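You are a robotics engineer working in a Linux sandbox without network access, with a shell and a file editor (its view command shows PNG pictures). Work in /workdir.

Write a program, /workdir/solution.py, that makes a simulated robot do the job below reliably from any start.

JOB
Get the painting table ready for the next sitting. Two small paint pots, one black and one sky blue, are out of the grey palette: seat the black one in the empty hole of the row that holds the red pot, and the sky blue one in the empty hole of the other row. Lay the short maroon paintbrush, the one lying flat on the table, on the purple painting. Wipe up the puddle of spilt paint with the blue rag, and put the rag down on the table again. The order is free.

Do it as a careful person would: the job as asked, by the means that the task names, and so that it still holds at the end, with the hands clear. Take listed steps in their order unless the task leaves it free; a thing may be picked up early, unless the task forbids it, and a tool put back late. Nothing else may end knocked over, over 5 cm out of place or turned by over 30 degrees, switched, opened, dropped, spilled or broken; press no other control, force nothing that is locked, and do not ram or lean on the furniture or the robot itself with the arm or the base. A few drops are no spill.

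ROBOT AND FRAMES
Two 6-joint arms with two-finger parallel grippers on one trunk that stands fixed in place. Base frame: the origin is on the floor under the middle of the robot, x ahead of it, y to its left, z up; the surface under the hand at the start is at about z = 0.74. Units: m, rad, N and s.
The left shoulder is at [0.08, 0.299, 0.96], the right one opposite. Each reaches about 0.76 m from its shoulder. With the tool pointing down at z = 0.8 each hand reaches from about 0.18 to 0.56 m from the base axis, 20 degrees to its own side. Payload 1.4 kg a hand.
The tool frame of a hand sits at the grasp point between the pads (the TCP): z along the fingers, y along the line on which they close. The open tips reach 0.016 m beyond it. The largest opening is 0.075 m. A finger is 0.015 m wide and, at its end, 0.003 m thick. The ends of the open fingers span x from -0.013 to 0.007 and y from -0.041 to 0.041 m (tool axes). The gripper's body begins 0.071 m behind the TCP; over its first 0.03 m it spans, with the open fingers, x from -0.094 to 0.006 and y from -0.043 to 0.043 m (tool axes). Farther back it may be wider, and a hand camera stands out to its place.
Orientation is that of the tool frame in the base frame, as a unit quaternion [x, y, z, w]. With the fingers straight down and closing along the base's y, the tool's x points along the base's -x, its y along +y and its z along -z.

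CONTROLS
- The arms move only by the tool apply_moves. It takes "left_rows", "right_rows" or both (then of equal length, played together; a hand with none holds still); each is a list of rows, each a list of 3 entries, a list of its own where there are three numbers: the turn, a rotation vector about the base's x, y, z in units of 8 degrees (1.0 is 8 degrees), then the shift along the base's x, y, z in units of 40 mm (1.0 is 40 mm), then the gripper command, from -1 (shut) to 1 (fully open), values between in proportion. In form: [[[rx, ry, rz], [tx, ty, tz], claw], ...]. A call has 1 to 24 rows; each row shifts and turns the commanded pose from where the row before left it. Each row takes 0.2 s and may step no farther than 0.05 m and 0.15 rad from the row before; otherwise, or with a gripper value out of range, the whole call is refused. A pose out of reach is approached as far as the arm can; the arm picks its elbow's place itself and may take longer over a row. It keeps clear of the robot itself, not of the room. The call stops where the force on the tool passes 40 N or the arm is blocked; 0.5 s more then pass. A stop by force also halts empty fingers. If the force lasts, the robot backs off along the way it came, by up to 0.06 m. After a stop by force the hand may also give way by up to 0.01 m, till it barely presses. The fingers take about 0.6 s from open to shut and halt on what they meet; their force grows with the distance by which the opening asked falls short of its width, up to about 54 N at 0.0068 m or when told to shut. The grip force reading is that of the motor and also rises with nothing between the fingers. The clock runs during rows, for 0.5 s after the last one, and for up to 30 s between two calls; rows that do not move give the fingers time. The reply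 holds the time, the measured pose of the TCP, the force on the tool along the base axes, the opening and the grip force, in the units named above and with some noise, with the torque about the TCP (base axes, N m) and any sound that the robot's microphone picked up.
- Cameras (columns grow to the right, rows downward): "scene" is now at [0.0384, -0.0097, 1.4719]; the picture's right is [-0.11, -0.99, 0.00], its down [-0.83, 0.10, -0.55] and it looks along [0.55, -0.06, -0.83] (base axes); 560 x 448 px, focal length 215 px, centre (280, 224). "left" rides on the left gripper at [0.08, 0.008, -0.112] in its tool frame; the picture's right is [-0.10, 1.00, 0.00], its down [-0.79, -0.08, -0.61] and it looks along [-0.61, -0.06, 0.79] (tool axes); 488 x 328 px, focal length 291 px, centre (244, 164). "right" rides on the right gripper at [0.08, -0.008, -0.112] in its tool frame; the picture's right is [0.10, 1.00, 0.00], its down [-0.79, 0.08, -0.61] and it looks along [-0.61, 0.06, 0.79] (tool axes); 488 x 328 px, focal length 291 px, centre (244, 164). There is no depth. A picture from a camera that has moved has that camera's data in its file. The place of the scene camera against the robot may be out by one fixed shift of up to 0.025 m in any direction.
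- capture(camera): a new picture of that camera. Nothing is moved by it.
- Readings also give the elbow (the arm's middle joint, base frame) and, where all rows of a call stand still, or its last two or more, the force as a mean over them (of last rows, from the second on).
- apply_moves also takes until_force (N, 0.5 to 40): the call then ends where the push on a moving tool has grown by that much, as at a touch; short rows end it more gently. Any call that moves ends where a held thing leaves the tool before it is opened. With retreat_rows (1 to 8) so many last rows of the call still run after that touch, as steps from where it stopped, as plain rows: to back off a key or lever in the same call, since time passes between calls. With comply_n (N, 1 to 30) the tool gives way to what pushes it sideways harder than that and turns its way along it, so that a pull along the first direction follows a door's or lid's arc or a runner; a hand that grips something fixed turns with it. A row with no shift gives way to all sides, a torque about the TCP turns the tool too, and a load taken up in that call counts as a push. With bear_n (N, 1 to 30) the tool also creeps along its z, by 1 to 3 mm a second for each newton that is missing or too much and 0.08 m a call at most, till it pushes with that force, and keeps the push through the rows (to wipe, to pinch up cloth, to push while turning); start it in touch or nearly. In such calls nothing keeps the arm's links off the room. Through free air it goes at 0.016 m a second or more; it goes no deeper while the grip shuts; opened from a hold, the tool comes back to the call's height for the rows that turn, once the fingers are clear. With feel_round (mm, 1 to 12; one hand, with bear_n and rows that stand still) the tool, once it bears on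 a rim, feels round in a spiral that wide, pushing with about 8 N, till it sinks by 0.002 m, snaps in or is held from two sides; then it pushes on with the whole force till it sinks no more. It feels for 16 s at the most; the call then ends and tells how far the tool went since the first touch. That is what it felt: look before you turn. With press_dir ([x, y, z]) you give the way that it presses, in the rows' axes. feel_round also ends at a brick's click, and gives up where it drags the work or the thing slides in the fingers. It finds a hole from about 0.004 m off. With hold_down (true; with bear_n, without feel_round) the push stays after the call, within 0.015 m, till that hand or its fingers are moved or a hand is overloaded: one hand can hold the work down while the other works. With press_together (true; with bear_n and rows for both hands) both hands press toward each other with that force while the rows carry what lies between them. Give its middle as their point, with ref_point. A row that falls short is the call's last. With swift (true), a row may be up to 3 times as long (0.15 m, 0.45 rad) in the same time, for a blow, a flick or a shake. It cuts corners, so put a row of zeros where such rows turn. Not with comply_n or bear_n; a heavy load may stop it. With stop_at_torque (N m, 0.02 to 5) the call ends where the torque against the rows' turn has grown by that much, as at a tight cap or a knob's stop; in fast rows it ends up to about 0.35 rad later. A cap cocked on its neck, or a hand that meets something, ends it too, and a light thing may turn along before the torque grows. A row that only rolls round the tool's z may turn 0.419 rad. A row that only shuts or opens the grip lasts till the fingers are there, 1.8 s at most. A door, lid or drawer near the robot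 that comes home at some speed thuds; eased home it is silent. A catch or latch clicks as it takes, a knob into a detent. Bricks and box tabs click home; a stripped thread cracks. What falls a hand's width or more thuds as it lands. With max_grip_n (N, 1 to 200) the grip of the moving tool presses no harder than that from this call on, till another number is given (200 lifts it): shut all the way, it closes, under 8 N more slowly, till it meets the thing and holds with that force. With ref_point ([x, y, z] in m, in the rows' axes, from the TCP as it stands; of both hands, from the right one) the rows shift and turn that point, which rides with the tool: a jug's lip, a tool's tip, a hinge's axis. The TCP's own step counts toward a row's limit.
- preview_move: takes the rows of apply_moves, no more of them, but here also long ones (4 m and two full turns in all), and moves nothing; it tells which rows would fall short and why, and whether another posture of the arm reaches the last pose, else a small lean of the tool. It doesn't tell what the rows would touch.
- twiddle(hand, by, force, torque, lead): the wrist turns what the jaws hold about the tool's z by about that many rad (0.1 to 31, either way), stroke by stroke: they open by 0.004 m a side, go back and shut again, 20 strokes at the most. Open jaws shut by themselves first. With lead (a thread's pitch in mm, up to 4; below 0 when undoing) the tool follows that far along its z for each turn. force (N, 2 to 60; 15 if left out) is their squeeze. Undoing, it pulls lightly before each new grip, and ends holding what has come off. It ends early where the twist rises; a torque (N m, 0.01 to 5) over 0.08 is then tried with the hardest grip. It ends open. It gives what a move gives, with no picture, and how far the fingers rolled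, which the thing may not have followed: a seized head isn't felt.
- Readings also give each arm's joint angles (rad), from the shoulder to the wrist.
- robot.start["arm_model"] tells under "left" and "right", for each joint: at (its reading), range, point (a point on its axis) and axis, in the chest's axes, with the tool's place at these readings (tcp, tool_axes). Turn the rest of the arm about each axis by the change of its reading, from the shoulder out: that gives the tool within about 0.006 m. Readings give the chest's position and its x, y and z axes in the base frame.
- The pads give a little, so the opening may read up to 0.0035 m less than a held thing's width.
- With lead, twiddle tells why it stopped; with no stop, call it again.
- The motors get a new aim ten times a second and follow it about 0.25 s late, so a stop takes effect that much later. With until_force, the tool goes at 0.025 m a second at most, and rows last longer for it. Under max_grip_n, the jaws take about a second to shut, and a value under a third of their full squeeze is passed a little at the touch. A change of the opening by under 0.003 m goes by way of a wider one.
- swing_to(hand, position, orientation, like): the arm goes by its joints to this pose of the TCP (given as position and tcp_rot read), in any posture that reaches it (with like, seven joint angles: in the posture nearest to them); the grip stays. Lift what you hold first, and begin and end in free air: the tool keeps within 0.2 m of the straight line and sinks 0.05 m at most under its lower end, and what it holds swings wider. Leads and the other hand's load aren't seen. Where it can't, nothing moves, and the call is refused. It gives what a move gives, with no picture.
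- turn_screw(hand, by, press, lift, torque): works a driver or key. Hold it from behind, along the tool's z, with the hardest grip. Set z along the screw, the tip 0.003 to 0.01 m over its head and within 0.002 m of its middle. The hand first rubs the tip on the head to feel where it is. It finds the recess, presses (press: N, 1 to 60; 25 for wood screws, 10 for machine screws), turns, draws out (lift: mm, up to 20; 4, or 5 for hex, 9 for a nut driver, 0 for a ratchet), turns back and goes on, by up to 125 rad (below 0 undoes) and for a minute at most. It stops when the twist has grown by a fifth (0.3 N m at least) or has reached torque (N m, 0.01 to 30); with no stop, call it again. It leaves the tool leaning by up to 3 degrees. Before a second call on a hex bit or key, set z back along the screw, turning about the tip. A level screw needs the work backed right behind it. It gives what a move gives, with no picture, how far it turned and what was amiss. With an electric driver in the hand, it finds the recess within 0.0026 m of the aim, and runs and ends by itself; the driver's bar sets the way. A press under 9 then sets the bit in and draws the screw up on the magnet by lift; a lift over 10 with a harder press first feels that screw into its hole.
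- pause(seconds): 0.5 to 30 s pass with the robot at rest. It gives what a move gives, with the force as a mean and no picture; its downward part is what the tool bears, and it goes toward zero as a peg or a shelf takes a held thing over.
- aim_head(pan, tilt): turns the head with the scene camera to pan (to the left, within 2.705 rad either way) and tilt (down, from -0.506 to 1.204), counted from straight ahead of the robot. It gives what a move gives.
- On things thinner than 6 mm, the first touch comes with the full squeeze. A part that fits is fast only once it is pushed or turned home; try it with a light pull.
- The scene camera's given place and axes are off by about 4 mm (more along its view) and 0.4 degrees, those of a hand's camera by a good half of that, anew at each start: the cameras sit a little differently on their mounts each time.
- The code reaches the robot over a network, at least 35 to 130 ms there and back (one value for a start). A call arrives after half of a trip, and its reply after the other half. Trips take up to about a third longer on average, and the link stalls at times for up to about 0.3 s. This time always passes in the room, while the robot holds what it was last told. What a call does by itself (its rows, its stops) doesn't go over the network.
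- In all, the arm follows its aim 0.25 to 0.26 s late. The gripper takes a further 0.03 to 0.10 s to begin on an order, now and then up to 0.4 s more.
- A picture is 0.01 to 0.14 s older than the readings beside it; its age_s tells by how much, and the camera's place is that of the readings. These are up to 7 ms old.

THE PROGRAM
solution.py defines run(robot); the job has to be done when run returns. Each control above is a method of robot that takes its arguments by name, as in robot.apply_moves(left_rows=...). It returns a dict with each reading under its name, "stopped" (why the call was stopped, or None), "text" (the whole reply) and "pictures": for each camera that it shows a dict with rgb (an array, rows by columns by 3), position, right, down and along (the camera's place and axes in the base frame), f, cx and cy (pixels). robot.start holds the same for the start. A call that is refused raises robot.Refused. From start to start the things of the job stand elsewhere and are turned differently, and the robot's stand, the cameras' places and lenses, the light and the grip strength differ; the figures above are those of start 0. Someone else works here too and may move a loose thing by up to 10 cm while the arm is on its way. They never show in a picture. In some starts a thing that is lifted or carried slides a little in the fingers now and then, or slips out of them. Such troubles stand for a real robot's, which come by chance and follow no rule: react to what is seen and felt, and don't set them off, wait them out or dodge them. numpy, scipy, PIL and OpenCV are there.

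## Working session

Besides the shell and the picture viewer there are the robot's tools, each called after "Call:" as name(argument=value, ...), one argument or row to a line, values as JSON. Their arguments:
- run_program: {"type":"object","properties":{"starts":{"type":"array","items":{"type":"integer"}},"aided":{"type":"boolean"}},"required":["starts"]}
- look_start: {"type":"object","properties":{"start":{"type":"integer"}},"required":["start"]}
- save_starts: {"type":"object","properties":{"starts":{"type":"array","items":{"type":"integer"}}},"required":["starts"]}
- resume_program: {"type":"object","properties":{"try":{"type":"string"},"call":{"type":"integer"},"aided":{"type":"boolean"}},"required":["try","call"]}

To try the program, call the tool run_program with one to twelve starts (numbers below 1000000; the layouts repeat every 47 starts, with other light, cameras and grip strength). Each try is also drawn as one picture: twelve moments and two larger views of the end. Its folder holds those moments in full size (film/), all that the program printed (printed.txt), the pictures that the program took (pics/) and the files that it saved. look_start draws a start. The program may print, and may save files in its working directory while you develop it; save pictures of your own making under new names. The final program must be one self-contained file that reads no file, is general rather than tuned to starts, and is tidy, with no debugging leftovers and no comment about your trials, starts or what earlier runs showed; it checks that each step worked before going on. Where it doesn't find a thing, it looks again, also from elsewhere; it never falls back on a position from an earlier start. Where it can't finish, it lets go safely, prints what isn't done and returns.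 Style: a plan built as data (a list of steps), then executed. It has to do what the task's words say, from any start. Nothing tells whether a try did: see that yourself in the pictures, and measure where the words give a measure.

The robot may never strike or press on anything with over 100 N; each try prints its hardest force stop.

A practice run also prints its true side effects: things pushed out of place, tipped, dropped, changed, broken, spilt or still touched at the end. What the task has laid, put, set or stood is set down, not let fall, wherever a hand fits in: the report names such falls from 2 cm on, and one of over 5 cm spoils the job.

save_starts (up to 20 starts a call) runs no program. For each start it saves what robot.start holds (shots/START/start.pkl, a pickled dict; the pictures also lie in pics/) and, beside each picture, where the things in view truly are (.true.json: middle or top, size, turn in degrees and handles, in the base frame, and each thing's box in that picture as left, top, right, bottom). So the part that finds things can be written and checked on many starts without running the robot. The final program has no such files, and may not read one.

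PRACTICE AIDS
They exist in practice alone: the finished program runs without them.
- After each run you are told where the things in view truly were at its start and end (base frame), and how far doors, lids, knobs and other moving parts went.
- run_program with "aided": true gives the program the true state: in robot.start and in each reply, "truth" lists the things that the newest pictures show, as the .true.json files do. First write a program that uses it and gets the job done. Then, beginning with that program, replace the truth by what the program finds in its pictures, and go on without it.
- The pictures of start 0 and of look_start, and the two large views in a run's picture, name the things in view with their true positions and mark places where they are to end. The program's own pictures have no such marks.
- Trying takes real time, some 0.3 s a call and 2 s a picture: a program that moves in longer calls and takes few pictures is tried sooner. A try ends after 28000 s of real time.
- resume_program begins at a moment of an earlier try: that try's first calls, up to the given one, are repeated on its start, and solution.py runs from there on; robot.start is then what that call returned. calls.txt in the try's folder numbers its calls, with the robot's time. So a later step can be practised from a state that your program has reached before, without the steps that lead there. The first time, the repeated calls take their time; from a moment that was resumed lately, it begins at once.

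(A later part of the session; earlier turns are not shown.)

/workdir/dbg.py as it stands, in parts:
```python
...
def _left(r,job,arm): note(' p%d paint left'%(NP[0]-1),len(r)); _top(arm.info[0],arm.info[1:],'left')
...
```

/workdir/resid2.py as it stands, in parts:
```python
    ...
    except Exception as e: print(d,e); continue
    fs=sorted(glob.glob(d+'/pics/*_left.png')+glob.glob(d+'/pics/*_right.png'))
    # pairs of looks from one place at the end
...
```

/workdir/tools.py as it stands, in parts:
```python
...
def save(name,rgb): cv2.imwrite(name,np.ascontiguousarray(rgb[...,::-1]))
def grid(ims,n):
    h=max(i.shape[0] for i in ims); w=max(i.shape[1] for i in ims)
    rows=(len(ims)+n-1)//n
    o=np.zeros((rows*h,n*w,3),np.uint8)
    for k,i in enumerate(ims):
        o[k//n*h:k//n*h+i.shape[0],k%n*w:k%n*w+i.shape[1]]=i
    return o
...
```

Call:
run_program(
  starts=[14103,14135,14114,14119,14141,14130,14109,14143,14111,14124,14140,14106],
)

```text
start 14103: the program ran to its end; ended at 317 s after 182 calls; force stops 0; side effects: none; picture: runs/030_start14103/film.png
truly, at the start (base frame, m): black paint pot middle [0.508, -0.049, 0.748], turned 10.0 degrees; near right palette socket top [0.567, -0.127, 0.743], turned 135.0 degrees; sky blue paint pot middle [0.338, -0.004, 0.748], turned 56.0 degrees; far right palette socket top [0.537, -0.156, 0.743], turned 135.0 degrees; short maroon paintbrush middle [0.232, -0.228, 0.744], turned 173.0 degrees; painted canvas panel middle [0.371, -0.476, 0.742], turned -29.0 degrees; paint rag middle [0.669, 0.009, 0.749]; painting table top [0.554, -0.18, 0.74], turned 135.0 degrees; mauve paint pot middle [0.566, -0.187, 0.751], turned -40.0 degrees; pink paint pot middle [0.595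, -0.217, 0.751], turned -77.0 degrees; grey paint pot middle [0.596, -0.157, 0.751], turned -77.0 degrees; ice blue paint pot middle [0.624, -0.247, 0.751], turned 71.0 degrees; paint palette middle [0.625, -0.217, 0.748], turned 134.0 degrees; red paint pot middle [0.625, -0.188, 0.751], turned -114.0 degrees; violet paint pot middle [0.653, -0.277, 0.751], turned -3.0 degrees; coral paint pot middle [0.654, -0.218, 0.751], turned -40.0 degrees
truly, at the end (base frame, m): black paint pot middle [0.567, -0.127, 0.751], turned -23.0 degrees; near right palette socket top [0.567, -0.127, 0.743], turned 135.0 degrees; sky blue paint pot middle [0.537, -0.156, 0.751], turned 8.0 degrees; far right palette socket top [0.537, -0.156, 0.743], turned 135.0 degrees; short maroon paintbrush middle [0.372, -0.474, 0.748], turned -164.0 degrees; painted canvas panel middle [0.371, -0.475, 0.742], turned -29.0 degrees; paint rag middle [0.671, 0.013, 0.749]; painting table top [0.554, -0.18, 0.74], turned 135.0 degrees; tablet middle [0.5, 0.471, 1.034], turned 136.0 degrees
The painting table is ready.

start 14135: the program ran to its end; ended at 325 s after 181 calls; force stops 0; side effects: none; picture: runs/030_start14135/film.png
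truly, at the start (base frame, m): black paint pot middle [0.424, 0.082, 0.748], turned -26.0 degrees; near right palette socket top [0.603, -0.092, 0.743], turned 135.0 degrees; sky blue paint pot middle [0.334, -0.013, 0.748], turned 64.0 degrees; far right palette socket top [0.572, -0.121, 0.743], turned 135.0 degrees; short maroon paintbrush middle [0.43, -0.159, 0.744], turned 57.0 degrees; painted canvas panel middle [0.521, -0.426, 0.742], turned -153.0 degrees; paint rag middle [0.705, 0.044, 0.749]; painting table top [0.59, -0.144, 0.74], turned 135.0 degrees; mauve paint pot middle [0.601, -0.151, 0.751], turned -40.0 degrees; pink paint pot middle [0.63, -0.181, 0.751], turned -77.0 degrees
truly, at the end (base frame, m): black paint pot middle [0.602, -0.092, 0.751], turned -77.0 degrees; near right palette socket top [0.603, -0.092, 0.743], turned 135.0 degrees; sky blue paint pot middle [0.572, -0.121, 0.751], turned 17.0 degrees; far right palette socket top [0.572, -0.121, 0.743], turned 135.0 degrees; short maroon paintbrush middle [0.501, -0.41, 0.748], turned 73.0 degrees; painted canvas panel middle [0.522, -0.427, 0.742], turned -153.0 degrees; paint rag middle [0.703, 0.049, 0.748]; painting table top [0.59, -0.144, 0.74], turned 135.0 degrees; tablet middle [0.535, 0.506, 1.034], turned 136.0 degrees
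The painting table is ready.

start 14114: the program ran to its end; ended at 294 s after 182 calls; force stops 0; side effects: none; picture: runs/030_start14114/film.png
truly, at the start (base frame, m): black paint pot middle [0.474, 0.393, 0.748], turned -86.0 degrees; near right palette socket top [0.541, 0.411, 0.743], turned 180.0 degrees; sky blue paint pot middle [0.282, 0.298, 0.748], turned 162.0 degrees; far right palette socket top [0.54, 0.369, 0.743], turned 180.0 degrees; short maroon paintbrush middle [0.396, 0.103, 0.744], turned -77.0 degrees; painted canvas panel middle [0.659, 0.025, 0.742], turned -101.0 degrees; paint rag middle [0.517, 0.579, 0.749]; painting table top [0.569, 0.365, 0.74], turned 180.0 degrees; mauve paint pot middle [0.582, 0.368, 0.751], turned 5.0 degrees; grey paint pot middle [0.583, 0.41, 0.751], turned -32.0 degrees; pink paint pot middle [0.624, 0.367, 0.751], turned -32.0 degrees; red paint pot middle [0.625, 0.409, 0.751], turned -69.0 degrees; paint palette middle [0.646, 0.388, 0.748], turned 179.0 degrees
truly, at the end (base frame, m): black paint pot middle [0.542, 0.411, 0.751], turned -57.0 degrees; near right palette socket top [0.541, 0.412, 0.743], turned 180.0 degrees; sky blue paint pot middle [0.54, 0.37, 0.751], turned -112.0 degrees; far right palette socket top [0.54, 0.37, 0.743], turned 180.0 degrees; short maroon paintbrush middle [0.637, 0.034, 0.748], turned -42.0 degrees; painted canvas panel middle [0.659, 0.025, 0.742], turned -101.0 degrees; paint rag middle [0.514, 0.584, 0.749]; painting table top [0.569, 0.365, 0.74], turned 180.0 degrees
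The painting table is ready.

start 14119: the program ran to its end; ended at 306 s after 170 calls; force stops 0; side effects: none; picture: runs/030_start14119/film.png
truly, at the start (base frame, m): black paint pot middle [0.403, 0.273, 0.748], turned -10.0 degrees; near right palette socket top [0.541, 0.361, 0.743], turned 180.0 degrees; sky blue paint pot middle [0.404, 0.141, 0.748], turned 89.0 degrees; far right palette socket top [0.54, 0.319, 0.743], turned 180.0 degrees; short maroon paintbrush middle [0.312, 0.192, 0.744], turned 107.0 degrees; painted canvas panel middle [0.739, 0.068, 0.742], turned -72.0 degrees; paint rag middle [0.517, 0.529, 0.749]; painting table top [0.569, 0.315, 0.74], turned 180.0 degrees; grey paint pot middle [0.583, 0.36, 0.751], turned -32.0 degrees; mauve paint pot middle [0.582, 0.318, 0.751], turned 5.0 degrees; red paint pot middle [0.625, 0.359, 0.751], turned -69.0 degrees
truly, at the end (base frame, m): black paint pot middle [0.541, 0.361, 0.751], turned 35.0 degrees; near right palette socket top [0.541, 0.361, 0.743], turned 180.0 degrees; sky blue paint pot middle [0.54, 0.319, 0.751], turned 69.0 degrees; far right palette socket top [0.54, 0.319, 0.743], turned 180.0 degrees; short maroon paintbrush middle [0.727, 0.065, 0.748], turned 59.0 degrees; painted canvas panel middle [0.739, 0.068, 0.742], turned -72.0 degrees; paint rag middle [0.52, 0.527, 0.749]; painting table top [0.569, 0.315, 0.74], turned 180.0 degrees
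The painting table is ready.

start 14141: the program ran to its end; ended at 476 s after 272 calls; force stops 0; side effects: none; picture: runs/030_start14141/film.png
truly, at the start (base frame, m): black paint pot middle [0.498, 0.068, 0.748], turned 37.0 degrees; near right palette socket top [0.638, -0.056, 0.743], turned 135.0 degrees; sky blue paint pot middle [0.517, -0.101, 0.748], turned -172.0 degrees; far right palette socket top [0.608, -0.085, 0.743], turned 135.0 degrees; short maroon paintbrush middle [0.236, -0.308, 0.744], turned -150.0 degrees; painted canvas panel middle [0.501, -0.416, 0.742], turned -154.0 degrees; paint rag middle [0.74, 0.08, 0.749]; painting table top [0.625, -0.109, 0.74], turned 135.0 degrees; mauve paint pot middle [0.637, -0.116, 0.751], turned -40.0 degrees; pink paint pot middle [0.666, -0.146, 0.751], turned -77.0 degrees; grey paint pot middle [0.667, -0.087, 0.751], turned -77.0 degrees; ice blue paint pot middle [0.695, -0.176, 0.751], turned 71.0 degrees; paint palette middle [0.695, -0.147, 0.748], turned 134.0 degrees; red paint pot middle [0.696, -0.117, 0.751], turned -114.0 degrees; violet paint pot middle [0.724, -0.207, 0.751], turned -3.0 degrees; coral paint pot middle [0.725, -0.147, 0.751], turned -40.0 degrees
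truly, at the end (base frame, m): black paint pot middle [0.638, -0.057, 0.751], turned -9.0 degrees; near right palette socket top [0.638, -0.056, 0.743], turned 135.0 degrees; sky blue paint pot middle [0.608, -0.086, 0.751], turned 157.0 degrees; far right palette socket top [0.607, -0.086, 0.743], turned 135.0 degrees; short maroon paintbrush middle [0.494, -0.421, 0.748], turned -113.0 degrees; painted canvas panel middle [0.5, -0.416, 0.742], turned -154.0 degrees; paint rag middle [0.671, 0.041, 0.758]; painting table top [0.625, -0.109, 0.74], turned 135.0 degrees; tablet middle [0.571, 0.541, 1.034], turned 137.0 degrees
The painting table is ready.

start 14130: the program ran to its end; ended at 433 s after 240 calls; force stops 0; side effects: none; picture: runs/030_start14130/film.png
truly, at the start (base frame, m): black paint pot middle [0.49, -0.013, 0.748], turned 136.0 degrees; near right palette socket top [0.603, -0.092, 0.743], turned 135.0 degrees; sky blue paint pot middle [0.339, -0.112, 0.748], turned 85.0 degrees; far right palette socket top [0.572, -0.121, 0.743], turned 135.0 degrees; short maroon paintbrush middle [0.275, -0.26, 0.744], turned -159.0 degrees; painted canvas panel middle [0.392, -0.484, 0.742], turned 141.0 degrees; paint rag middle [0.705, 0.044, 0.749]; painting table top [0.59, -0.144, 0.74], turned 135.0 degrees; mauve paint pot middle [0.601, -0.151, 0.751], turned -40.0 degrees; pink paint pot middle [0.63, -0.181, 0.751], turned -77.0 degrees; grey paint pot middle [0.632, -0.122, 0.751], turned -77.0 degrees; ice blue paint pot middle [0.659, -0.212, 0.751], turned 71.0 degrees; paint palette middle [0.66, -0.182, 0.748], turned 134.0 degrees; red paint pot middle [0.661, -0.152, 0.751], turned -114.0 degrees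; violet paint pot middle [0.689, -0.242, 0.751], turned -3.0 degrees; coral paint pot middle [0.69, -0.183, 0.751], turned -40.0 degrees
truly, at the end (base frame, m): black paint pot middle [0.603, -0.092, 0.751], turned 95.0 degrees; near right palette socket top [0.603, -0.092, 0.743], turned 135.0 degrees; sky blue paint pot middle [0.572, -0.121, 0.751], turned 57.0 degrees; far right palette socket top [0.572, -0.121, 0.743], turned 135.0 degrees; short maroon paintbrush middle [0.39, -0.488, 0.748], turned -158.0 degrees; painted canvas panel middle [0.392, -0.484, 0.742], turned 141.0 degrees; paint rag middle [0.709, 0.058, 0.749]; painting table top [0.59, -0.144, 0.74], turned 135.0 degrees; tablet middle [0.535, 0.506, 1.034], turned 137.0 degrees
The painting table is ready.

start 14109: the program ran to its end; ended at 322 s after 179 calls; force stops 0; side effects: none; picture: runs/030_start14109/film.png
truly, at the start (base frame, m): black paint pot middle [0.39, 0.098, 0.748], turned -65.0 degrees; near right palette socket top [0.638, -0.056, 0.743], turned 135.0 degrees; sky blue paint pot middle [0.574, -0.003, 0.748], turned 168.0 degrees; far right palette socket top [0.608, -0.085, 0.743], turned 135.0 degrees; short maroon paintbrush middle [0.263, -0.318, 0.744], turned -156.0 degrees; painted canvas panel middle [0.544, -0.438, 0.742], turned 67.0 degrees; paint rag middle [0.74, 0.08, 0.749]; painting table top [0.625, -0.109, 0.74], turned 135.0 degrees; mauve paint pot middle [0.637, -0.116, 0.751], turned -40.0 degrees
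truly, at the end (base frame, m): black paint pot middle [0.637, -0.057, 0.751], turned -123.0 degrees; near right palette socket top [0.637, -0.057, 0.743], turned 135.0 degrees; sky blue paint pot middle [0.607, -0.086, 0.751], turned 136.0 degrees; far right palette socket top [0.607, -0.086, 0.743], turned 135.0 degrees; short maroon paintbrush middle [0.534, -0.435, 0.748], turned -86.0 degrees; painted canvas panel middle [0.544, -0.438, 0.742], turned 67.0 degrees; paint rag middle [0.737, 0.085, 0.748]; painting table top [0.625, -0.109, 0.74], turned 135.0 degrees; tablet middle [0.571, 0.541, 1.034], turned 137.0 degrees
The painting table is ready.

start 14143: the program ran to its end; ended at 322 s after 190 calls; force stops 0; side effects: none; picture: runs/030_start14143/film.png
truly, at the start (base frame, m): black paint pot middle [0.35, 0.033, 0.748], turned -78.0 degrees; near right palette socket top [0.603, -0.092, 0.743], turned 135.0 degrees; sky blue paint pot middle [0.284, -0.023, 0.748], turned 93.0 degrees; far right palette socket top [0.572, -0.121, 0.743], turned 135.0 degrees; short maroon paintbrush middle [0.238, -0.335, 0.744], turned -145.0 degrees; painted canvas panel middle [0.439, -0.515, 0.742], turned 101.0 degrees; paint rag middle [0.705, 0.044, 0.749]; painting table top [0.59, -0.144, 0.74], turned 135.0 degrees; mauve paint pot middle [0.601, -0.151, 0.751], turned -40.0 degrees; pink paint pot middle [0.63, -0.181, 0.751], turned -77.0 degrees; grey paint pot middle [0.632, -0.122, 0.751], turned -77.0 degrees; ice blue paint pot middle [0.659, -0.212, 0.751], turned 71.0 degrees; paint palette middle [0.66, -0.182, 0.748], turned 134.0 degrees; red paint pot middle [0.661, -0.152, 0.751], turned -114.0 degrees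; violet paint pot middle [0.689, -0.242, 0.751], turned -3.0 degrees; coral paint pot middle [0.69, -0.183, 0.751], turned -40.0 degrees
truly, at the end (base frame, m): black paint pot middle [0.602, -0.092, 0.751], turned -129.0 degrees; near right palette socket top [0.603, -0.092, 0.743], turned 135.0 degrees; sky blue paint pot middle [0.572, -0.121, 0.751], turned 37.0 degrees; far right palette socket top [0.572, -0.121, 0.743], turned 135.0 degrees; short maroon paintbrush middle [0.436, -0.503, 0.748], turned -152.0 degrees; painted canvas panel middle [0.439, -0.516, 0.742], turned 102.0 degrees; paint rag middle [0.7, 0.044, 0.748]; painting table top [0.59, -0.144, 0.74], turned 135.0 degrees; tablet middle [0.535, 0.506, 1.034], turned 136.0 degrees
The painting table is ready.

start 14111: the program ran to its end; ended at 306 s after 175 calls; force stops 0; side effects: none; picture: runs/030_start14111/film.png
truly, at the start (base frame, m): black paint pot middle [0.412, -0.171, 0.748], turned -24.0 degrees; near right palette socket top [0.603, -0.162, 0.743], turned 135.0 degrees; sky blue paint pot middle [0.515, -0.16, 0.748], turned -44.0 degrees; far right palette socket top [0.572, -0.192, 0.743], turned 135.0 degrees; short maroon paintbrush middle [0.259, -0.29, 0.744], turned -117.0 degrees; painted canvas panel middle [0.516, -0.472, 0.742], turned 52.0 degrees; paint rag middle [0.705, -0.026, 0.749]; painting table top [0.59, -0.215, 0.74], turned 135.0 degrees; mauve paint pot middle [0.601, -0.222, 0.751], turned -40.0 degrees; pink paint pot middle [0.63, -0.252, 0.751], turned -77.0 degrees; grey paint pot middle [0.632, -0.193, 0.751], turned -77.0 degrees; paint palette middle [0.66, -0.253, 0.748], turned 134.0 degrees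; ice blue paint pot middle [0.659, -0.282, 0.751], turned 71.0 degrees; red paint pot middle [0.661, -0.223, 0.751], turned -114.0 degrees; coral paint pot middle [0.69, -0.253, 0.751], turned -40.0 degrees; violet paint pot middle [0.689, -0.313, 0.751], turned -3.0 degrees
truly, at the end (base frame, m): black paint pot middle [0.603, -0.162, 0.751], turned -55.0 degrees; near right palette socket top [0.603, -0.162, 0.743], turned 135.0 degrees; sky blue paint pot middle [0.572, -0.192, 0.751], turned -62.0 degrees; far right palette socket top [0.572, -0.192, 0.743], turned 135.0 degrees; short maroon paintbrush middle [0.505, -0.46, 0.748], turned -172.0 degrees; painted canvas panel middle [0.516, -0.472, 0.742], turned 52.0 degrees; paint rag middle [0.693, -0.009, 0.749]; painting table top [0.59, -0.215, 0.74], turned 135.0 degrees; tablet middle [0.535, 0.435, 1.034], turned 136.0 degrees
The painting table is ready.

start 14124: the program ran to its end; ended at 318 s after 180 calls; force stops 0; side effects: none; picture: runs/030_start14124/film.png
truly, at the start (base frame, m): black paint pot middle [0.4, 0.025, 0.748], turned 129.0 degrees; near right palette socket top [0.603, -0.092, 0.743], turned 135.0 degrees; sky blue paint pot middle [0.449, -0.037, 0.748], turned 171.0 degrees; far right palette socket top [0.572, -0.121, 0.743], turned 135.0 degrees; short maroon paintbrush middle [0.293, -0.144, 0.744], turned 108.0 degrees; painted canvas panel middle [0.549, -0.472, 0.742], turned -136.0 degrees; paint rag middle [0.705, 0.044, 0.749]; painting table top [0.59, -0.144, 0.74], turned 135.0 degrees; mauve paint pot middle [0.601, -0.151, 0.751], turned -40.0 degrees; pink paint pot middle [0.63, -0.181, 0.751], turned -77.0 degrees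; grey paint pot middle [0.632, -0.122, 0.751], turned -77.0 degrees; red paint pot middle [0.661, -0.152, 0.751], turned -114.0 degrees; paint palette middle [0.66, -0.182, 0.748], turned 134.0 degrees; ice blue paint pot middle [0.659, -0.212, 0.751], turned 71.0 degrees
truly, at the end (base frame, m): black paint pot middle [0.602, -0.092, 0.751], turned 78.0 degrees; near right palette socket top [0.603, -0.092, 0.743], turned 135.0 degrees; sky blue paint pot middle [0.572, -0.121, 0.751], turned 140.0 degrees; far right palette socket top [0.572, -0.121, 0.743], turned 135.0 degrees; short maroon paintbrush middle [0.544, -0.471, 0.748], turned 93.0 degrees; painted canvas panel middle [0.548, -0.472, 0.742], turned -136.0 degrees; paint rag middle [0.701, 0.051, 0.749]; painting table top [0.59, -0.144, 0.74], turned 135.0 degrees; tablet middle [0.535, 0.506, 1.034], turned 136.0 degrees
The painting table is ready.

start 14140: the program ran to its end; ended at 321 s after 191 calls; force stops 0; side effects: none; picture: runs/030_start14140/film.png
truly, at the start (base frame, m): black paint pot middle [0.383, 0.074, 0.748], turned 7.0 degrees; near right palette socket top [0.603, -0.092, 0.743], turned 135.0 degrees; sky blue paint pot middle [0.482, 0.0, 0.748], turned -91.0 degrees; far right palette socket top [0.572, -0.121, 0.743], turned 135.0 degrees; short maroon paintbrush middle [0.259, -0.066, 0.744], turned 127.0 degrees; painted canvas panel middle [0.479, -0.518, 0.742], turned 107.0 degrees; paint rag middle [0.705, 0.044, 0.749]; painting table top [0.59, -0.144, 0.74], turned 135.0 degrees; mauve paint pot middle [0.601, -0.151, 0.751], turned -40.0 degrees; pink paint pot middle [0.63, -0.181, 0.751], turned -77.0 degrees;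 grey paint pot middle [0.632, -0.122, 0.751], turned -77.0 degrees; ice blue paint pot middle [0.659, -0.212, 0.751], turned 71.0 degrees; paint palette middle [0.66, -0.182, 0.748], turned 134.0 degrees; red paint pot middle [0.661, -0.152, 0.751], turned -114.0 degrees; violet paint pot middle [0.689, -0.242, 0.751], turned -3.0 degrees; coral paint pot middle [0.69, -0.183, 0.751], turned -40.0 degrees
truly, at the end (base frame, m): black paint pot middle [0.603, -0.092, 0.751], turned -50.0 degrees; near right palette socket top [0.603, -0.092, 0.743], turned 135.0 degrees; sky blue paint pot middle [0.572, -0.121, 0.751], turned -126.0 degrees; far right palette socket top [0.572, -0.121, 0.743], turned 135.0 degrees; short maroon paintbrush middle [0.475, -0.513, 0.748], turned 157.0 degrees; painted canvas panel middle [0.479, -0.518, 0.742], turned 107.0 degrees; paint rag middle [0.702, 0.049, 0.749]; painting table top [0.59, -0.144, 0.74], turned 135.0 degrees; tablet middle [0.535, 0.506, 1.034], turned 136.0 degrees
The painting table is ready.

start 14106: the program ran to its end; ended at 346 s after 232 calls; force stops 0; side effects: pot grey tipped; pot grey was pushed out of place; picture: runs/030_start14106/film.png
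truly, at the start (base frame, m): black paint pot middle [0.225, 0.228, 0.748], turned -41.0 degrees; near right palette socket top [0.491, 0.311, 0.743], turned 180.0 degrees; sky blue paint pot middle [0.392, 0.23, 0.748], turned 143.0 degrees; far right palette socket top [0.49, 0.269, 0.743], turned 180.0 degrees; short maroon paintbrush middle [0.251, -0.003, 0.744], turned -174.0 degrees; painted canvas panel middle [0.671, -0.007, 0.742], turned -46.0 degrees; paint rag middle [0.467, 0.479, 0.749]; painting table top [0.519, 0.265, 0.74], turned 180.0 degrees; mauve paint pot middle [0.532, 0.268, 0.751], turned 5.0 degrees; grey paint pot middle [0.533, 0.31, 0.751], turned -32.0 degrees; pink paint pot middle [0.574, 0.267, 0.751], turned -32.0 degrees; red paint pot middle [0.575, 0.309, 0.751], turned -69.0 degrees; paint palette middle [0.596, 0.288, 0.748], turned 179.0 degrees; rinse bowl middle [0.591, 0.413, 0.766], turned -145.0 degrees; ice blue paint pot middle [0.616, 0.266, 0.751], turned 116.0 degrees; coral paint pot middle [0.617, 0.308, 0.751], turned 5.0 degrees
truly, at the end (base frame, m): black paint pot middle [0.491, 0.311, 0.751], turned -67.0 degrees; near right palette socket top [0.491, 0.31, 0.743], turned -180.0 degrees; sky blue paint pot middle [0.49, 0.268, 0.751], turned -163.0 degrees; far right palette socket top [0.49, 0.268, 0.743], turned -180.0 degrees; short maroon paintbrush middle [0.622, 0.044, 0.748], turned 43.0 degrees; painted canvas panel middle [0.671, -0.007, 0.742], turned -46.0 degrees; paint rag middle [0.469, 0.477, 0.749]; painting table top [0.519, 0.265, 0.74], turned 180.0 degrees
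seat the black pot in the red pot's row: the fingers missed the pot
The painting table is ready.
```

View /workdir/runs/030_start14106/film.png

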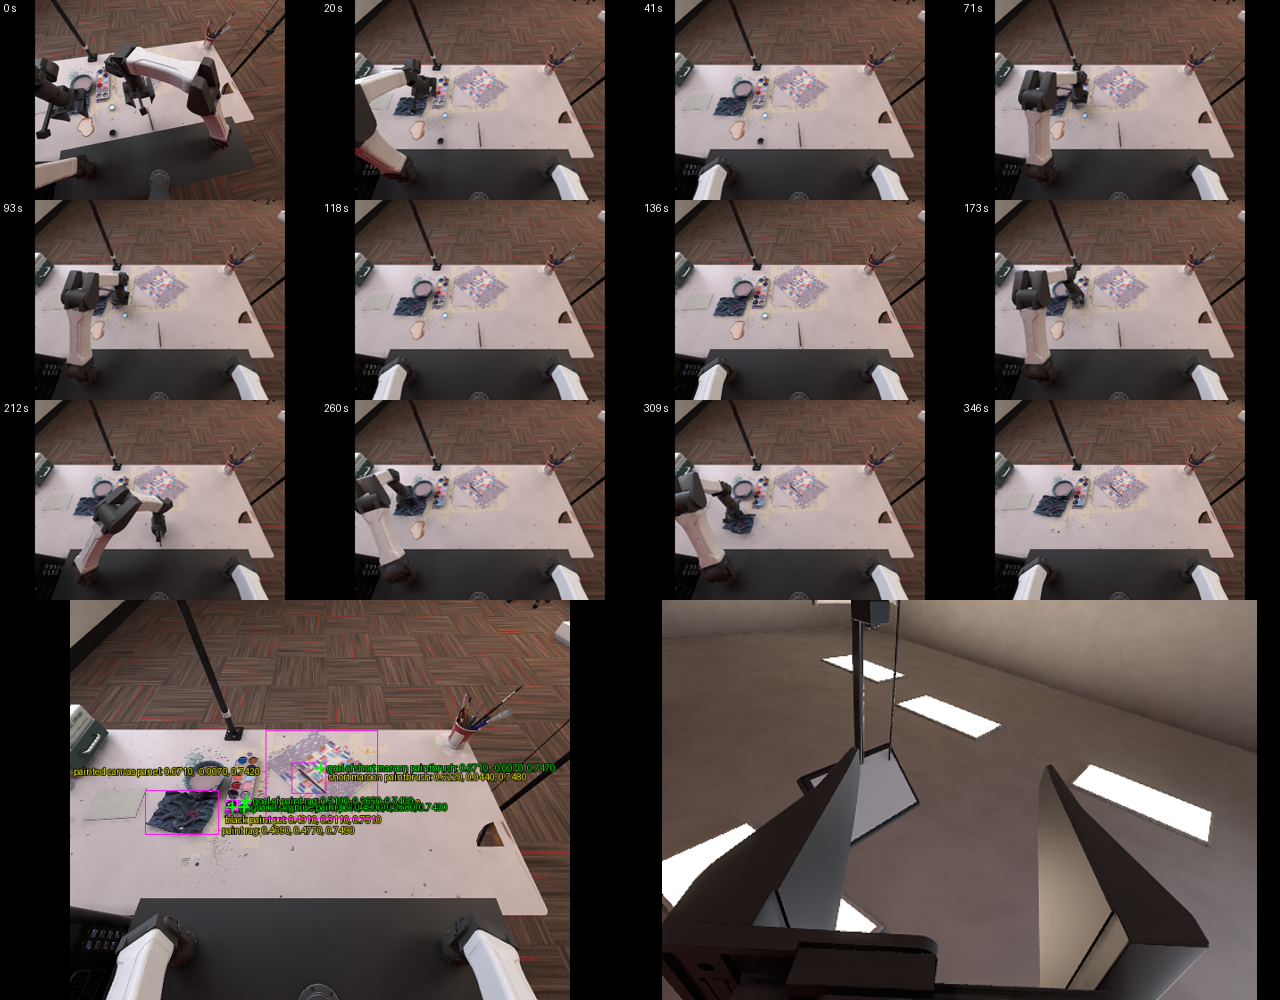

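```bash
cd /workdir; cat runs/030_start14106/calls.txt | head -150 | awk '{printf "%s | ", $0} NR%5==0{print ""}'; ls runs/030_start14106/pics | grep png | tr '\n' ' '; cat src/g_job.py | sed -n 1,376p
```

```text
1 3.4 s apply_moves | 2 5.2 s apply_moves | 3 9.0 s apply_moves | 4 12.5 s apply_moves | 5 13.7 s aim_head | 
6 13.7 s capture | 7 17.4 s apply_moves | 8 20.4 s apply_moves | 9 21.3 s apply_moves | 10 21.4 s capture | 
11 25.0 s apply_moves | 12 28.0 s apply_moves | 13 29.7 s apply_moves | 14 30.8 s aim_head | 15 30.8 s capture | 
16 41.2 s preview_move | 17 41.3 s preview_move | 18 41.3 s preview_move | 19 41.4 s preview_move | 20 41.4 s preview_move | 
21 41.5 s preview_move | 22 41.6 s preview_move | 23 41.6 s preview_move | 24 41.7 s preview_move | 25 41.7 s preview_move | 
26 41.8 s preview_move | 27 41.8 s preview_move | 28 41.9 s preview_move | 29 41.9 s preview_move | 30 42.0 s preview_move | 
31 42.0 s preview_move | 32 42.1 s preview_move | 33 42.2 s preview_move | 34 42.2 s preview_move | 35 42.3 s preview_move | 
36 42.4 s preview_move | 37 42.4 s preview_move | 38 42.5 s preview_move | 39 42.5 s preview_move | 40 42.5 s preview_move | 
41 42.6 s preview_move | 42 42.7 s preview_move | 43 42.7 s preview_move | 44 42.8 s preview_move | 45 45.8 s apply_moves | 
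46 49.7 s apply_moves | 47 50.9 s apply_moves | 48 51.0 s capture | 49 52.2 s apply_moves | 50 53.3 s apply_moves | 
51 54.1 s apply_moves | 52 54.1 s capture | 53 55.4 s apply_moves | 54 55.5 s capture | 55 58.2 s apply_moves | 
56 59.1 s apply_moves | 57 59.2 s capture | 58 63.4 s apply_moves | 59 63.5 s capture | 60 67.6 s apply_moves | 
61 68.4 s apply_moves | 62 68.4 s capture | 63 71.2 s apply_moves | 64 72.0 s apply_moves | 65 72.8 s apply_moves | 
66 72.8 s capture | 67 76.3 s apply_moves | 68 77.3 s apply_moves | 69 78.1 s apply_moves | 70 79.2 s apply_moves | 
71 79.3 s capture | 72 82.0 s capture | 73 83.5 s apply_moves | 74 84.5 s apply_moves | 75 85.2 s apply_moves | 
76 85.3 s capture | 77 86.6 s apply_moves | 78 87.3 s apply_moves | 79 87.5 s capture | 80 88.5 s apply_moves | 
81 89.2 s apply_moves | 82 89.3 s capture | 83 90.3 s apply_moves | 84 91.0 s apply_moves | 85 91.1 s capture | 
86 92.1 s apply_moves | 87 92.8 s apply_moves | 88 92.9 s capture | 89 94.0 s apply_moves | 90 94.7 s apply_moves | 
91 94.8 s capture | 92 95.8 s apply_moves | 93 96.6 s apply_moves | 94 96.7 s capture | 95 98.2 s apply_moves | 
96 100.0 s apply_moves | 97 101.0 s apply_moves | 98 101.8 s apply_moves | 99 103.2 s apply_moves | 100 107.8 s apply_moves | 
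101 109.7 s apply_moves | 102 110.8 s aim_head | 103 110.8 s capture | 104 117.6 s preview_move | 105 119.2 s apply_moves | 
106 122.9 s apply_moves | 107 124.2 s apply_moves | 108 125.5 s apply_moves | 109 125.6 s capture | 110 129.8 s apply_moves | 
111 133.4 s apply_moves | 112 135.1 s apply_moves | 113 136.2 s aim_head | 114 136.2 s capture | 115 145.8 s preview_move | 
116 148.0 s apply_moves | 117 151.4 s apply_moves | 118 152.6 s apply_moves | 119 152.6 s capture | 120 153.8 s apply_moves | 
121 155.1 s apply_moves | 122 155.2 s capture | 123 156.5 s apply_moves | 124 156.6 s capture | 125 159.4 s apply_moves | 
126 160.3 s apply_moves | 127 161.1 s apply_moves | 128 161.1 s capture | 129 163.9 s apply_moves | 130 163.9 s capture | 
131 167.7 s apply_moves | 132 168.5 s apply_moves | 133 168.5 s capture | 134 170.9 s apply_moves | 135 171.8 s apply_moves | 
136 172.6 s apply_moves | 137 172.6 s capture | 138 175.6 s apply_moves | 139 176.6 s apply_moves | 140 177.3 s apply_moves | 
141 178.7 s apply_moves | 142 178.7 s capture | 143 182.3 s apply_moves | 144 185.9 s apply_moves | 145 187.6 s apply_moves | 
146 188.7 s aim_head | 147 188.7 s capture | 148 197.4 s preview_move | 149 200.7 s apply_moves | 150 205.1 s apply_moves | 
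000_left.png 000_right.png 000_scene.png 008_scene.png 013_left.png 019_scene.png 054_left.png 058_left.png 061_left.png 064_left.png 067_left.png 070_left.png 075_left.png 081_left.png 082_left.png 087_left.png 091_left.png 094_left.png 097_left.png 101_left.png 104_left.png 107_left.png 118_scene.png 126_left.png 132_scene.png 138_left.png 142_left.png 144_left.png 148_left.png 151_left.png 154_left.png 159_left.png 164_left.png 170_scene.png 176_left.png 178_left.png 207_scene.png 258_left.png 260_left.png 265_scene.png 

# ---------------------------------------------------------------- keeping track of the table

class Survey:
    """What one picture shows of the job's things; each is None where it is not found."""

    def __init__(self, job, view, overview=None):
        self.job, self.view, self.overview = job, view, overview or self
        self.pots = {}

    @cached_property
    def top(self):
        return work_area(self.view, 0.0025, BRUSH_THICKNESS / 2)

    @cached_property
    def palette(self):
        palette, job = find_palette(self.view), self.job
        if palette:
            job.holes = job.holes or {row: palette.hole_in(row) for row in (RED_ROW, OTHER_ROW)}
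            palette.empty = tuple(cell for row, cell in job.holes.items() if row not in job.seated)
            job.last_palette = palette
        return palette

    @cached_property
    def painting(self):
        top = work_area(self.view, 0.003, PAINTING_TOP)
        return find_painting(top, top.table & ~self.palette_in(top))

    @cached_property
    def rag(self):
        mask = self.rag_in(self.top)
        return (self.top, mask) if mask.sum() * self.top.step ** 2 > 0.004 else None

    def rag_in(self, top):
        """The places that the rag covers; it is stained round where the fingers let go of it."""
        let_go = self.job.rag_let_go
        return rag_mask(top, let_go is not None and top.near(let_go, 0.075) & ~self.palette_in(top))

    def palette_in(self, top):
        """The places that the palette covers."""
        palette = self.overview.palette or self.job.last_palette
        return palette.covers(top.points, 0.0) if palette else np.zeros_like(top.seen)

    def open_table(self, top):
        """The table within reach, without the palette and the rag."""
        in_reach = np.any([top.near(arm.chain.base, 0.74) for arm in self.job.arms], axis=0)
        return top.table & in_reach & ~self.palette_in(top) & ~grown(self.rag_in(top), 0.008 / top.step)

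    def bare_table(self, top):
        """The open table without the painting."""
        painting = self.overview.painting
        return self.open_table(top) & (painting is None or painting.margin(top.points) < -0.006)

    @cached_property
    def brush(self):
        top = self.top
        part = (find_brush(top, self.open_table(top), 0.31)
                or find_brush(top, self.bare_table(top) & ~broad_things(top, 0.005), 0.17))
        return part and whole_brush(top, part)

    @cached_property
    def puddle(self):
        return find_puddle(self.top, self.bare_table(self.top))

    def pot(self, paint):
        """The middle of the rim of a pot that is not yet seated: on the table, or else by the empty holes."""
        if paint not in self.pots:
            top, palette = work_area(self.view, 0.002, POT_HEIGHT), self.overview.palette
            score, rim = find_pot(top, paint, self.bare_table(top) & ~broad_things(top, 0.012))
            if score < paint.sure and palette:
                top = TopView(self.view, palette.middle, 0.2, 0.002, SEATED_RIM + 0.005)
                by_holes = np.any([top.near(palette.cell(cell), 0.045) for cell in self.job.holes.values()], axis=0)
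                taken = np.any([top.near(palette.cell(i), 0.015)
                                for i in range(len(CELLS)) if i not in palette.empty], axis=0)
                score, rim = max((score, rim), find_pot(top, paint, by_holes & ~taken), key=lambda found: found[0])
            self.pots[paint] = rim if score > 0.82 * paint.sure else None
        return self.pots[paint]

    def obstacles(self, but):
        """Points on the outlines of what stands on the table, but for one thing."""
        paints = [paint for paint, row in ((BLACK, RED_ROW), (SKY_BLUE, OTHER_ROW)) if row not in self.job.seated]
        parts = [rim + POT_RIM * circle(24) for rim in map(self.pot, set(paints) - {but}) if rim is not None]
        if self.palette:
            parts.append(self.top.points[self.palette.covers(self.top.points, 0.003)][::3])
        if self.brush and but != "brush":
            parts.append(np.linspace(*self.brush.ends(), 40))
        if self.rag:
            parts.append(self.top.points[self.rag[1]][::5])
        return np.concatenate(parts + [np.zeros((0, 3))])


class Job:
    """The robot, and what it has learnt about the table so far."""

    def __init__(self, robot):
        self.robot, self.readings = robot, dict(robot.start)
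        self.arms = [Arm(robot, side, self.readings) for side in ("left", "right")]
        self.camera_shift, self.cameras_matched = np.zeros(3), False
        self.last_palette, self.holes, self.seated = None, {}, set()
        self.puddle, self.spill, self.wipes = None, None, 0
        self.first_rag, self.rag_let_go = None, None
        self.latest = None

    def look_round(self, pan, tilt):
        for arm in self.arms:
            arm.park()
        self.readings.update(self.robot.aim_head(pan=pan, tilt=tilt))
        return scene_view(self.robot.capture(camera="scene")["pictures"]["scene"], self.camera_shift, self.arms)

    @property
    def survey(self):
        """The scene camera's view of the table since the arms last worked on it."""
        if self.latest is None:
            self.latest = Survey(self, self.look_round(0.0, 1.0))
        return self.latest

    def surveys(self):
        """The overview, and then views from elsewhere: with the head turned, and from the hands."""
        yield self.survey
        for pan, tilt in ((0.5, 1.15), (-0.5, 1.15)):
            yield Survey(self, self.look_round(pan, tilt), self.survey)
        top = self.survey.top
        for arm, (x, inward, tilt) in itertools.product(self.arms,
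                                                        ((0.4, 0.5, 0.1), (0.24, 0.7, -0.3), (0.24, 0.0, -0.3))):
            position = at_height((x, arm.chain.base[1] * (1 - inward)), 0.2)
            if (top.table & top.near(position, 0.03)).any():
                arm.set_fingers(MAX_OPENING)
                arm.leave_park(position, tool_axes(0.0, tilt))
                view = arm.look()
                arm.park()
                yield Survey(self, view, self.survey)

    def find(self, name, seek):
        for survey in self.surveys():
            if seek(survey) is not None:
                return seek(survey)
        raise Trouble(f"{name} is not to be seen")

    def nearest_arm(self, point):
        return min(self.arms, key=lambda arm: length(flat(point - arm.chain.base)))


def match_cameras(job):
    """Sees the palette with a hand's camera too, and so learns how far the scene camera's place is out."""
    palette, scene = job.find("the palette", lambda survey: survey.palette), job.survey.view
    holes = np.mean([palette.cell(cell) for cell in job.holes.values()], axis=0)
    arm = job.nearest_arm(holes)
    out = flat(holes - arm.chain.base)
    arm.set_fingers(MAX_OPENING)
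    arm.leave_park(at_height(holes - unit(out) * max(length(out) - 0.52, 0.03), 0.11), tool_axes(heading_of(out), 0.4))
    values = locate_palette(arm.look(), palette, arm.position, np.zeros(6), 0.06)
    if values is None:
        raise Trouble("the hand's camera does not show the palette where the scene camera did")
    arm.misread = values[:3]
    start = np.r_[0, 0, 0, -flat(values[3:])]
    palette.middle = palette.middle + start[3:]
    values, _, _ = fit_edges(edge_image(scene), lambda v: palette_outline(scene.corrected(v, palette.middle), palette),
                             start, np.array([0.002, 0.002, 0.03, 0.015, 0.015, 0.015]), (2, 2, 1.5, 1.5))
    job.camera_shift, job.cameras_matched = job.camera_shift + values[3:], True


# ---------------------------------------------------------------- the pots

@dataclass
class HeldPot:
    """A pot in a hand: the middle of its rim and its axes in the tool frame."""
    arm: Arm
    rim: np.ndarray
    axes: np.ndarray

    def see(self, view):
        """Measures the pot anew, since it may have slid or swung between the fingers, and hides it in the view."""
        position, hand = self.arm.pose

        def moved(values):
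            return self.rim + [values[0], 0, values[1]], about("y", values[2]) @ self.axes

        def outline(values):
            rim, axes = moved(values)
            return pot_outline(view, position + hand @ rim, hand @ axes)

        image, spread = edge_image(view), np.array([0.0008, 0.0008, 0.04])
        values, in_sight, on_edge = best_fit(
            fit_edges(image, outline, np.zeros(3), spread, (8, 6, 4, 3, 2, 2), np.array([0.003, 0.002, 0]) * slid)
            for slid in (0, -1, 1, -2, 2))
        view.info = (in_sight.sum(), on_edge.sum())  # dbg
        if on_edge.sum() > 0.6 * in_sight.sum():
            self.rim, self.axes = moved(values)
        body = [self.rim + (radius * circle(12) - depth * UP) @ self.axes.T
                for radius, depth in ((POT_RIM, 0), (POT_FOOT, POT_HEIGHT))]
        view.hide_hull(position + np.concatenate(body) @ hand.T, 3)

    @property
    def foot(self):
        return self.rim - POT_HEIGHT * self.axes[:, 2]


def close_in_on_pot(arm, paint, rim, reach, floor):
    """Brings the open fingers round a pot's rim by the hand's camera; returns the rim's middle and the pot's axes."""
    axes = arm.aim[1]
    back = unit(UP - axes[:, 2])
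    for gap in (0.018, 0.0, 0.0, 0.0, 0.012, 0.0, 0.0, None):
        fit, reach = locate_pot(arm.look(), paint, rim, reach, floor), 0.012
        if fit is None:
            raise Trouble("the pot is no longer where it was seen")
        rim, (position, hand) = fit[0], arm.pose
        target = rim - hand @ RIM_IN_HAND
        miss = (target - position) @ hand
        if (abs(miss) < [0.0032, 0.004, 0.0027]).all() and target[2] - position[2] < 0.0018:
            break
        if gap is None and length(miss) > 0.005 or not arm.chain.reaches(target, axes):
            raise Trouble("the fingers do not get round the pot")
        if gap and length(miss) > 0.015:
            arm.glide(arm.aim[0] + flat(target + 0.05 * back - position))
        if gap is not None:
            arm.settle(target + gap * back, 0.0018, 2)
    return fit


def grip_pot(arm, paint, rim, reach, opening, floor=-math.inf):
    """Grips a pot across its rim and lifts it; grips it anew where the hand has slid to the rim's edge in closing."""
    arm.set_fingers(opening)
    for tries_left in (2, 1, 0):
        rim, pot_axes = close_in_on_pot(arm, paint, rim, reach, floor)
        arm.close_on("the pot", 0.03, 0.042, 20)
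        position, hand = arm.pose
        held = HeldPot(arm, (rim - position) @ hand * [1, 0, 1], hand.T @ pot_axes)
        if not tries_left or (held.rim - RIM_IN_HAND < [0.005, 1, 0.0035]).all():
            break
        arm.release(opening)
        reach = 0.02
    arm.rise(LIFT)
    held.see(arm.look())
    return held


def pick_pot(arm, paint, rim, axes):
    arm.set_fingers(POT_OPENING)
    arm.leave_park(rim - axes @ RIM_IN_HAND + 0.06 * unit(UP - axes[:, 2]), axes)
    return grip_pot(arm, paint, rim, 0.05, POT_OPENING)


def lower_into_hole(held, palette, cell, values):
    """Steers the pot's foot into a hole by the hand's camera, whose correction it keeps up to date in values."""
    arm, axes = held.arm, held.arm.aim[1]

    def mouth(reach):
        """Where the TCP would read with the foot in the middle of the hole's mouth."""
        for again in (False, True):
            if again:
                arm.rise(0.012)
            if arm.opening < 0.03:
                raise Trouble("the pot has slipped out of the fingers")
            view = arm.look()
            held.see(view)
            found = locate_palette(view, palette, arm.position, values, max(reach, 0.024 * again))
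            if found is not None:
                break
        else:
            raise Trouble("the palette is not where it was seen")
        values[:], arm.misread = found, found[:3]
        position = palette.cell(cell) - values[3:] - turn(values[:3]) @ arm.pose[1] @ held.foot
        if not arm.chain.reaches(position, axes):
            raise Trouble("the hole is out of this grasp's reach")
        return position

    target = mouth(0.12)
    if length(flat(target - arm.position)) > 0.012:
        arm.settle(target + 0.02 * UP, 0.004, 1)
        target = mouth(0.024)
    for _ in range(3):
        for height in (0.009, 0.005, 0.005, 0.005):
            arm.settle(target + height * UP, 0.0013, 2)
            target = mouth(0.008)
            if length(flat(target - arm.position)) < 0.002 and arm.position[2] < target[2] + 0.008:
                break
        arm.touch_down(target + 0.0003 * UP, past=0)
        target = mouth(0.008)
        if length(flat(target - arm.position)) < 0.003 and arm.position[2] < target[2] + 0.0025:
            return
        arm.rise(0.014 + arm.slack / 2)
    raise Trouble("the pot does not go into its hole")


def press_rim(arm, rim, axes, values):
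    """Presses on the high side of a pot's rim with the shut fingers."""
    high = rim + 0.9 * POT_RIM * unit(UP - axes[2, 2] * axes[:, 2])
    target = high - values[3:] - turn(values[:3]) @ arm.pose[1] @ [0.001, 0, 0.0145]
    arm.grip(0, 5)
    arm.settle(target + 0.008 * UP, 0.0015, 3)
    arm.touch_down(target)
    arm.rise(0.02)


def see_pot_home(arm, paint, palette, cell, held, sag):
    """Puts a held pot in its hole; then looks at it, and takes it up again or presses on it till it is seated."""
    seat, axes, values = palette.cell(cell, SEATED_RIM), arm.aim[1], np.r_[arm.misread, -sag * UP]
    filled = replace(palette, empty=tuple(other for other in palette.empty if other != cell))
    for _ in range(4):
        if held:
            lower_into_hole(held, palette, cell, values)
            arm.release(2 * POT_RIM + 0.007)
        arm.set_fingers(POT_OPENING)
        arm.glide(seat + 0.042 * UP + 0.015 * unit(flat(axes[:, 0])) - values[3:], GENTLE)
        view, held = arm.look(), None
        values = locate_palette(view, filled, arm.position, values, 0.024)
        fit = values is not None and locate_pot_at_hole(view.corrected(values, arm.position), paint, seat)
        if not fit:
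            raise Trouble("the pot is not in its hole")
        rim, pot_axes = fit
        if length(rim - seat) < 0.0035 and pot_axes[2, 2] > math.cos(0.14):
            return
        if rim[2] > seat[2] + 0.004 and pot_axes[2, 2] > math.cos(0.4):
            held = grip_pot(arm, paint, rim - values[3:], 0.01, 2 * POT_RIM + 0.012, TABLE_Z + PALETTE_TOP - values[5])
        else:
            press_rim(arm, rim, pot_axes, values)
    raise Trouble("the pot sits askew")


def seat_pot(job, paint, row):
    palette = job.find("the palette", lambda survey: survey.palette)
    rim = job.find("the pot", lambda survey: survey.pot(paint))
    cell = job.holes[row]
    goal = palette.cell(cell, SEATED_RIM + 0.007)
    neighbours = np.concatenate([palette.cell(i) + POT_RIM * circle(24) for i in range(len(CELLS)) if i != cell])
    in_hole = length(flat(rim - goal)) < (0.04 if palette.fullness()[cell] > 0.12 else 0.012)
    rim = goal if in_hole else rim
    on_palette = palette.covers(rim, 0.0)
    plan = plan_pot_move(job.arms, rim, neighbours if on_palette else job.survey.obstacles(paint), goal, neighbours)
    if (plan is None or plan[0] > AWKWARD) and not on_palette and bring_pot_nearer(job, paint, rim, goal):
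        return
    if plan is None:
        raise Trouble("the pot or its hole is out of reach")
    _, arm, pick_axes, seat_axes = plan
    if in_hole:
        held, sag = None, 0.0
        arm.set_fingers(POT_OPENING)
        arm.leave_park(goal + 0.05 * UP, seat_axes)
    else:
        held = pick_pot(arm, paint, rim, pick_axes)
        sag = np.clip((arm.taken_from[0] + pick_axes @ held.rim - rim)[2], -0.008, 0.02)
        arm.carry(palette.cell(cell) - seat_axes @ held.foot + (0.022 + sag + 0.4 * arm.slack) * UP, seat_axes)
    see_pot_home(arm, paint, palette, cell, held, sag)
    job.seated.add(row)


def pot_is_seated(job, paint, row):
    """Whether the hand's camera has seen it seated, and the overview does not show its hole empty again."""
    palette = job.survey.palette
    if (row in job.seated and palette and palette.fullness()[job.holes[row]] < 0.05
            and job.survey.pot(paint) is not None):
        job.seated.discard(row)
        job.latest = None
    return row in job.seated


def bring_pot_nearer(job, paint, rim, hole):
    """Moves a pot that no good grasp takes straight to its hole to a free place; tells whether there was one."""
    survey, base = job.survey, job.nearest_arm(hole).chain.base
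    top, obstacles = survey.top, survey.obstacles(paint)
    free = survey.bare_table(top) & is_table(np.nan_to_num(top.tone)) & (warmth(top) < 0.015)
    free = grown(grown(grown(free, 2), -2), -0.04 / top.step) & top.near(base, 0.45) & (top.points[..., 0] > 0.31)
    spots = top.points[::8, ::8][free[::8, ::8]]
    for spot in sorted(spots, key=lambda spot: length(spot - rim))[:8]:
        plan = (length(spot - rim) > 0.03
                and plan_pot_move(job.arms, rim, obstacles, at_height(spot, POT_HEIGHT), obstacles))
        if plan:
            _, arm, pick_axes, place_axes = plan
            pick_pot(arm, paint, rim, pick_axes)
            arm.set_down(at_height(spot, arm.taken_from[0][2] - TABLE_Z), place_axes)
            arm.release(POT_OPENING)
            return True
    return False
```

```bash
cd /workdir; cat > hs.py <<'E'
import sys,glob,cv2,numpy as np
from tools import *
d=sys.argv[1]; lo,hi=int(sys.argv[2]),int(sys.argv[3]); out=sys.argv[4]
ims=[]
for f in sorted(glob.glob(d+'/pics/*_left.png')+glob.glob(d+'/pics/*_right.png')):
    n=int(f.split('/')[-1][:3])
    if lo<=n<=hi:
        im=cv2.imread(f)[::-1,::-1,::-1].copy(); cv2.putText(im,f.split('/')[-1],(4,322),0,.5,(0,255,0),1); ims.append(im)
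save(out,grid(ims,3))
E
python3 hs.py runs/030_start14106 54 82 a.png; python3 hs.py runs/030_start14106 87 138 b.png
```

```text
(no output)
```

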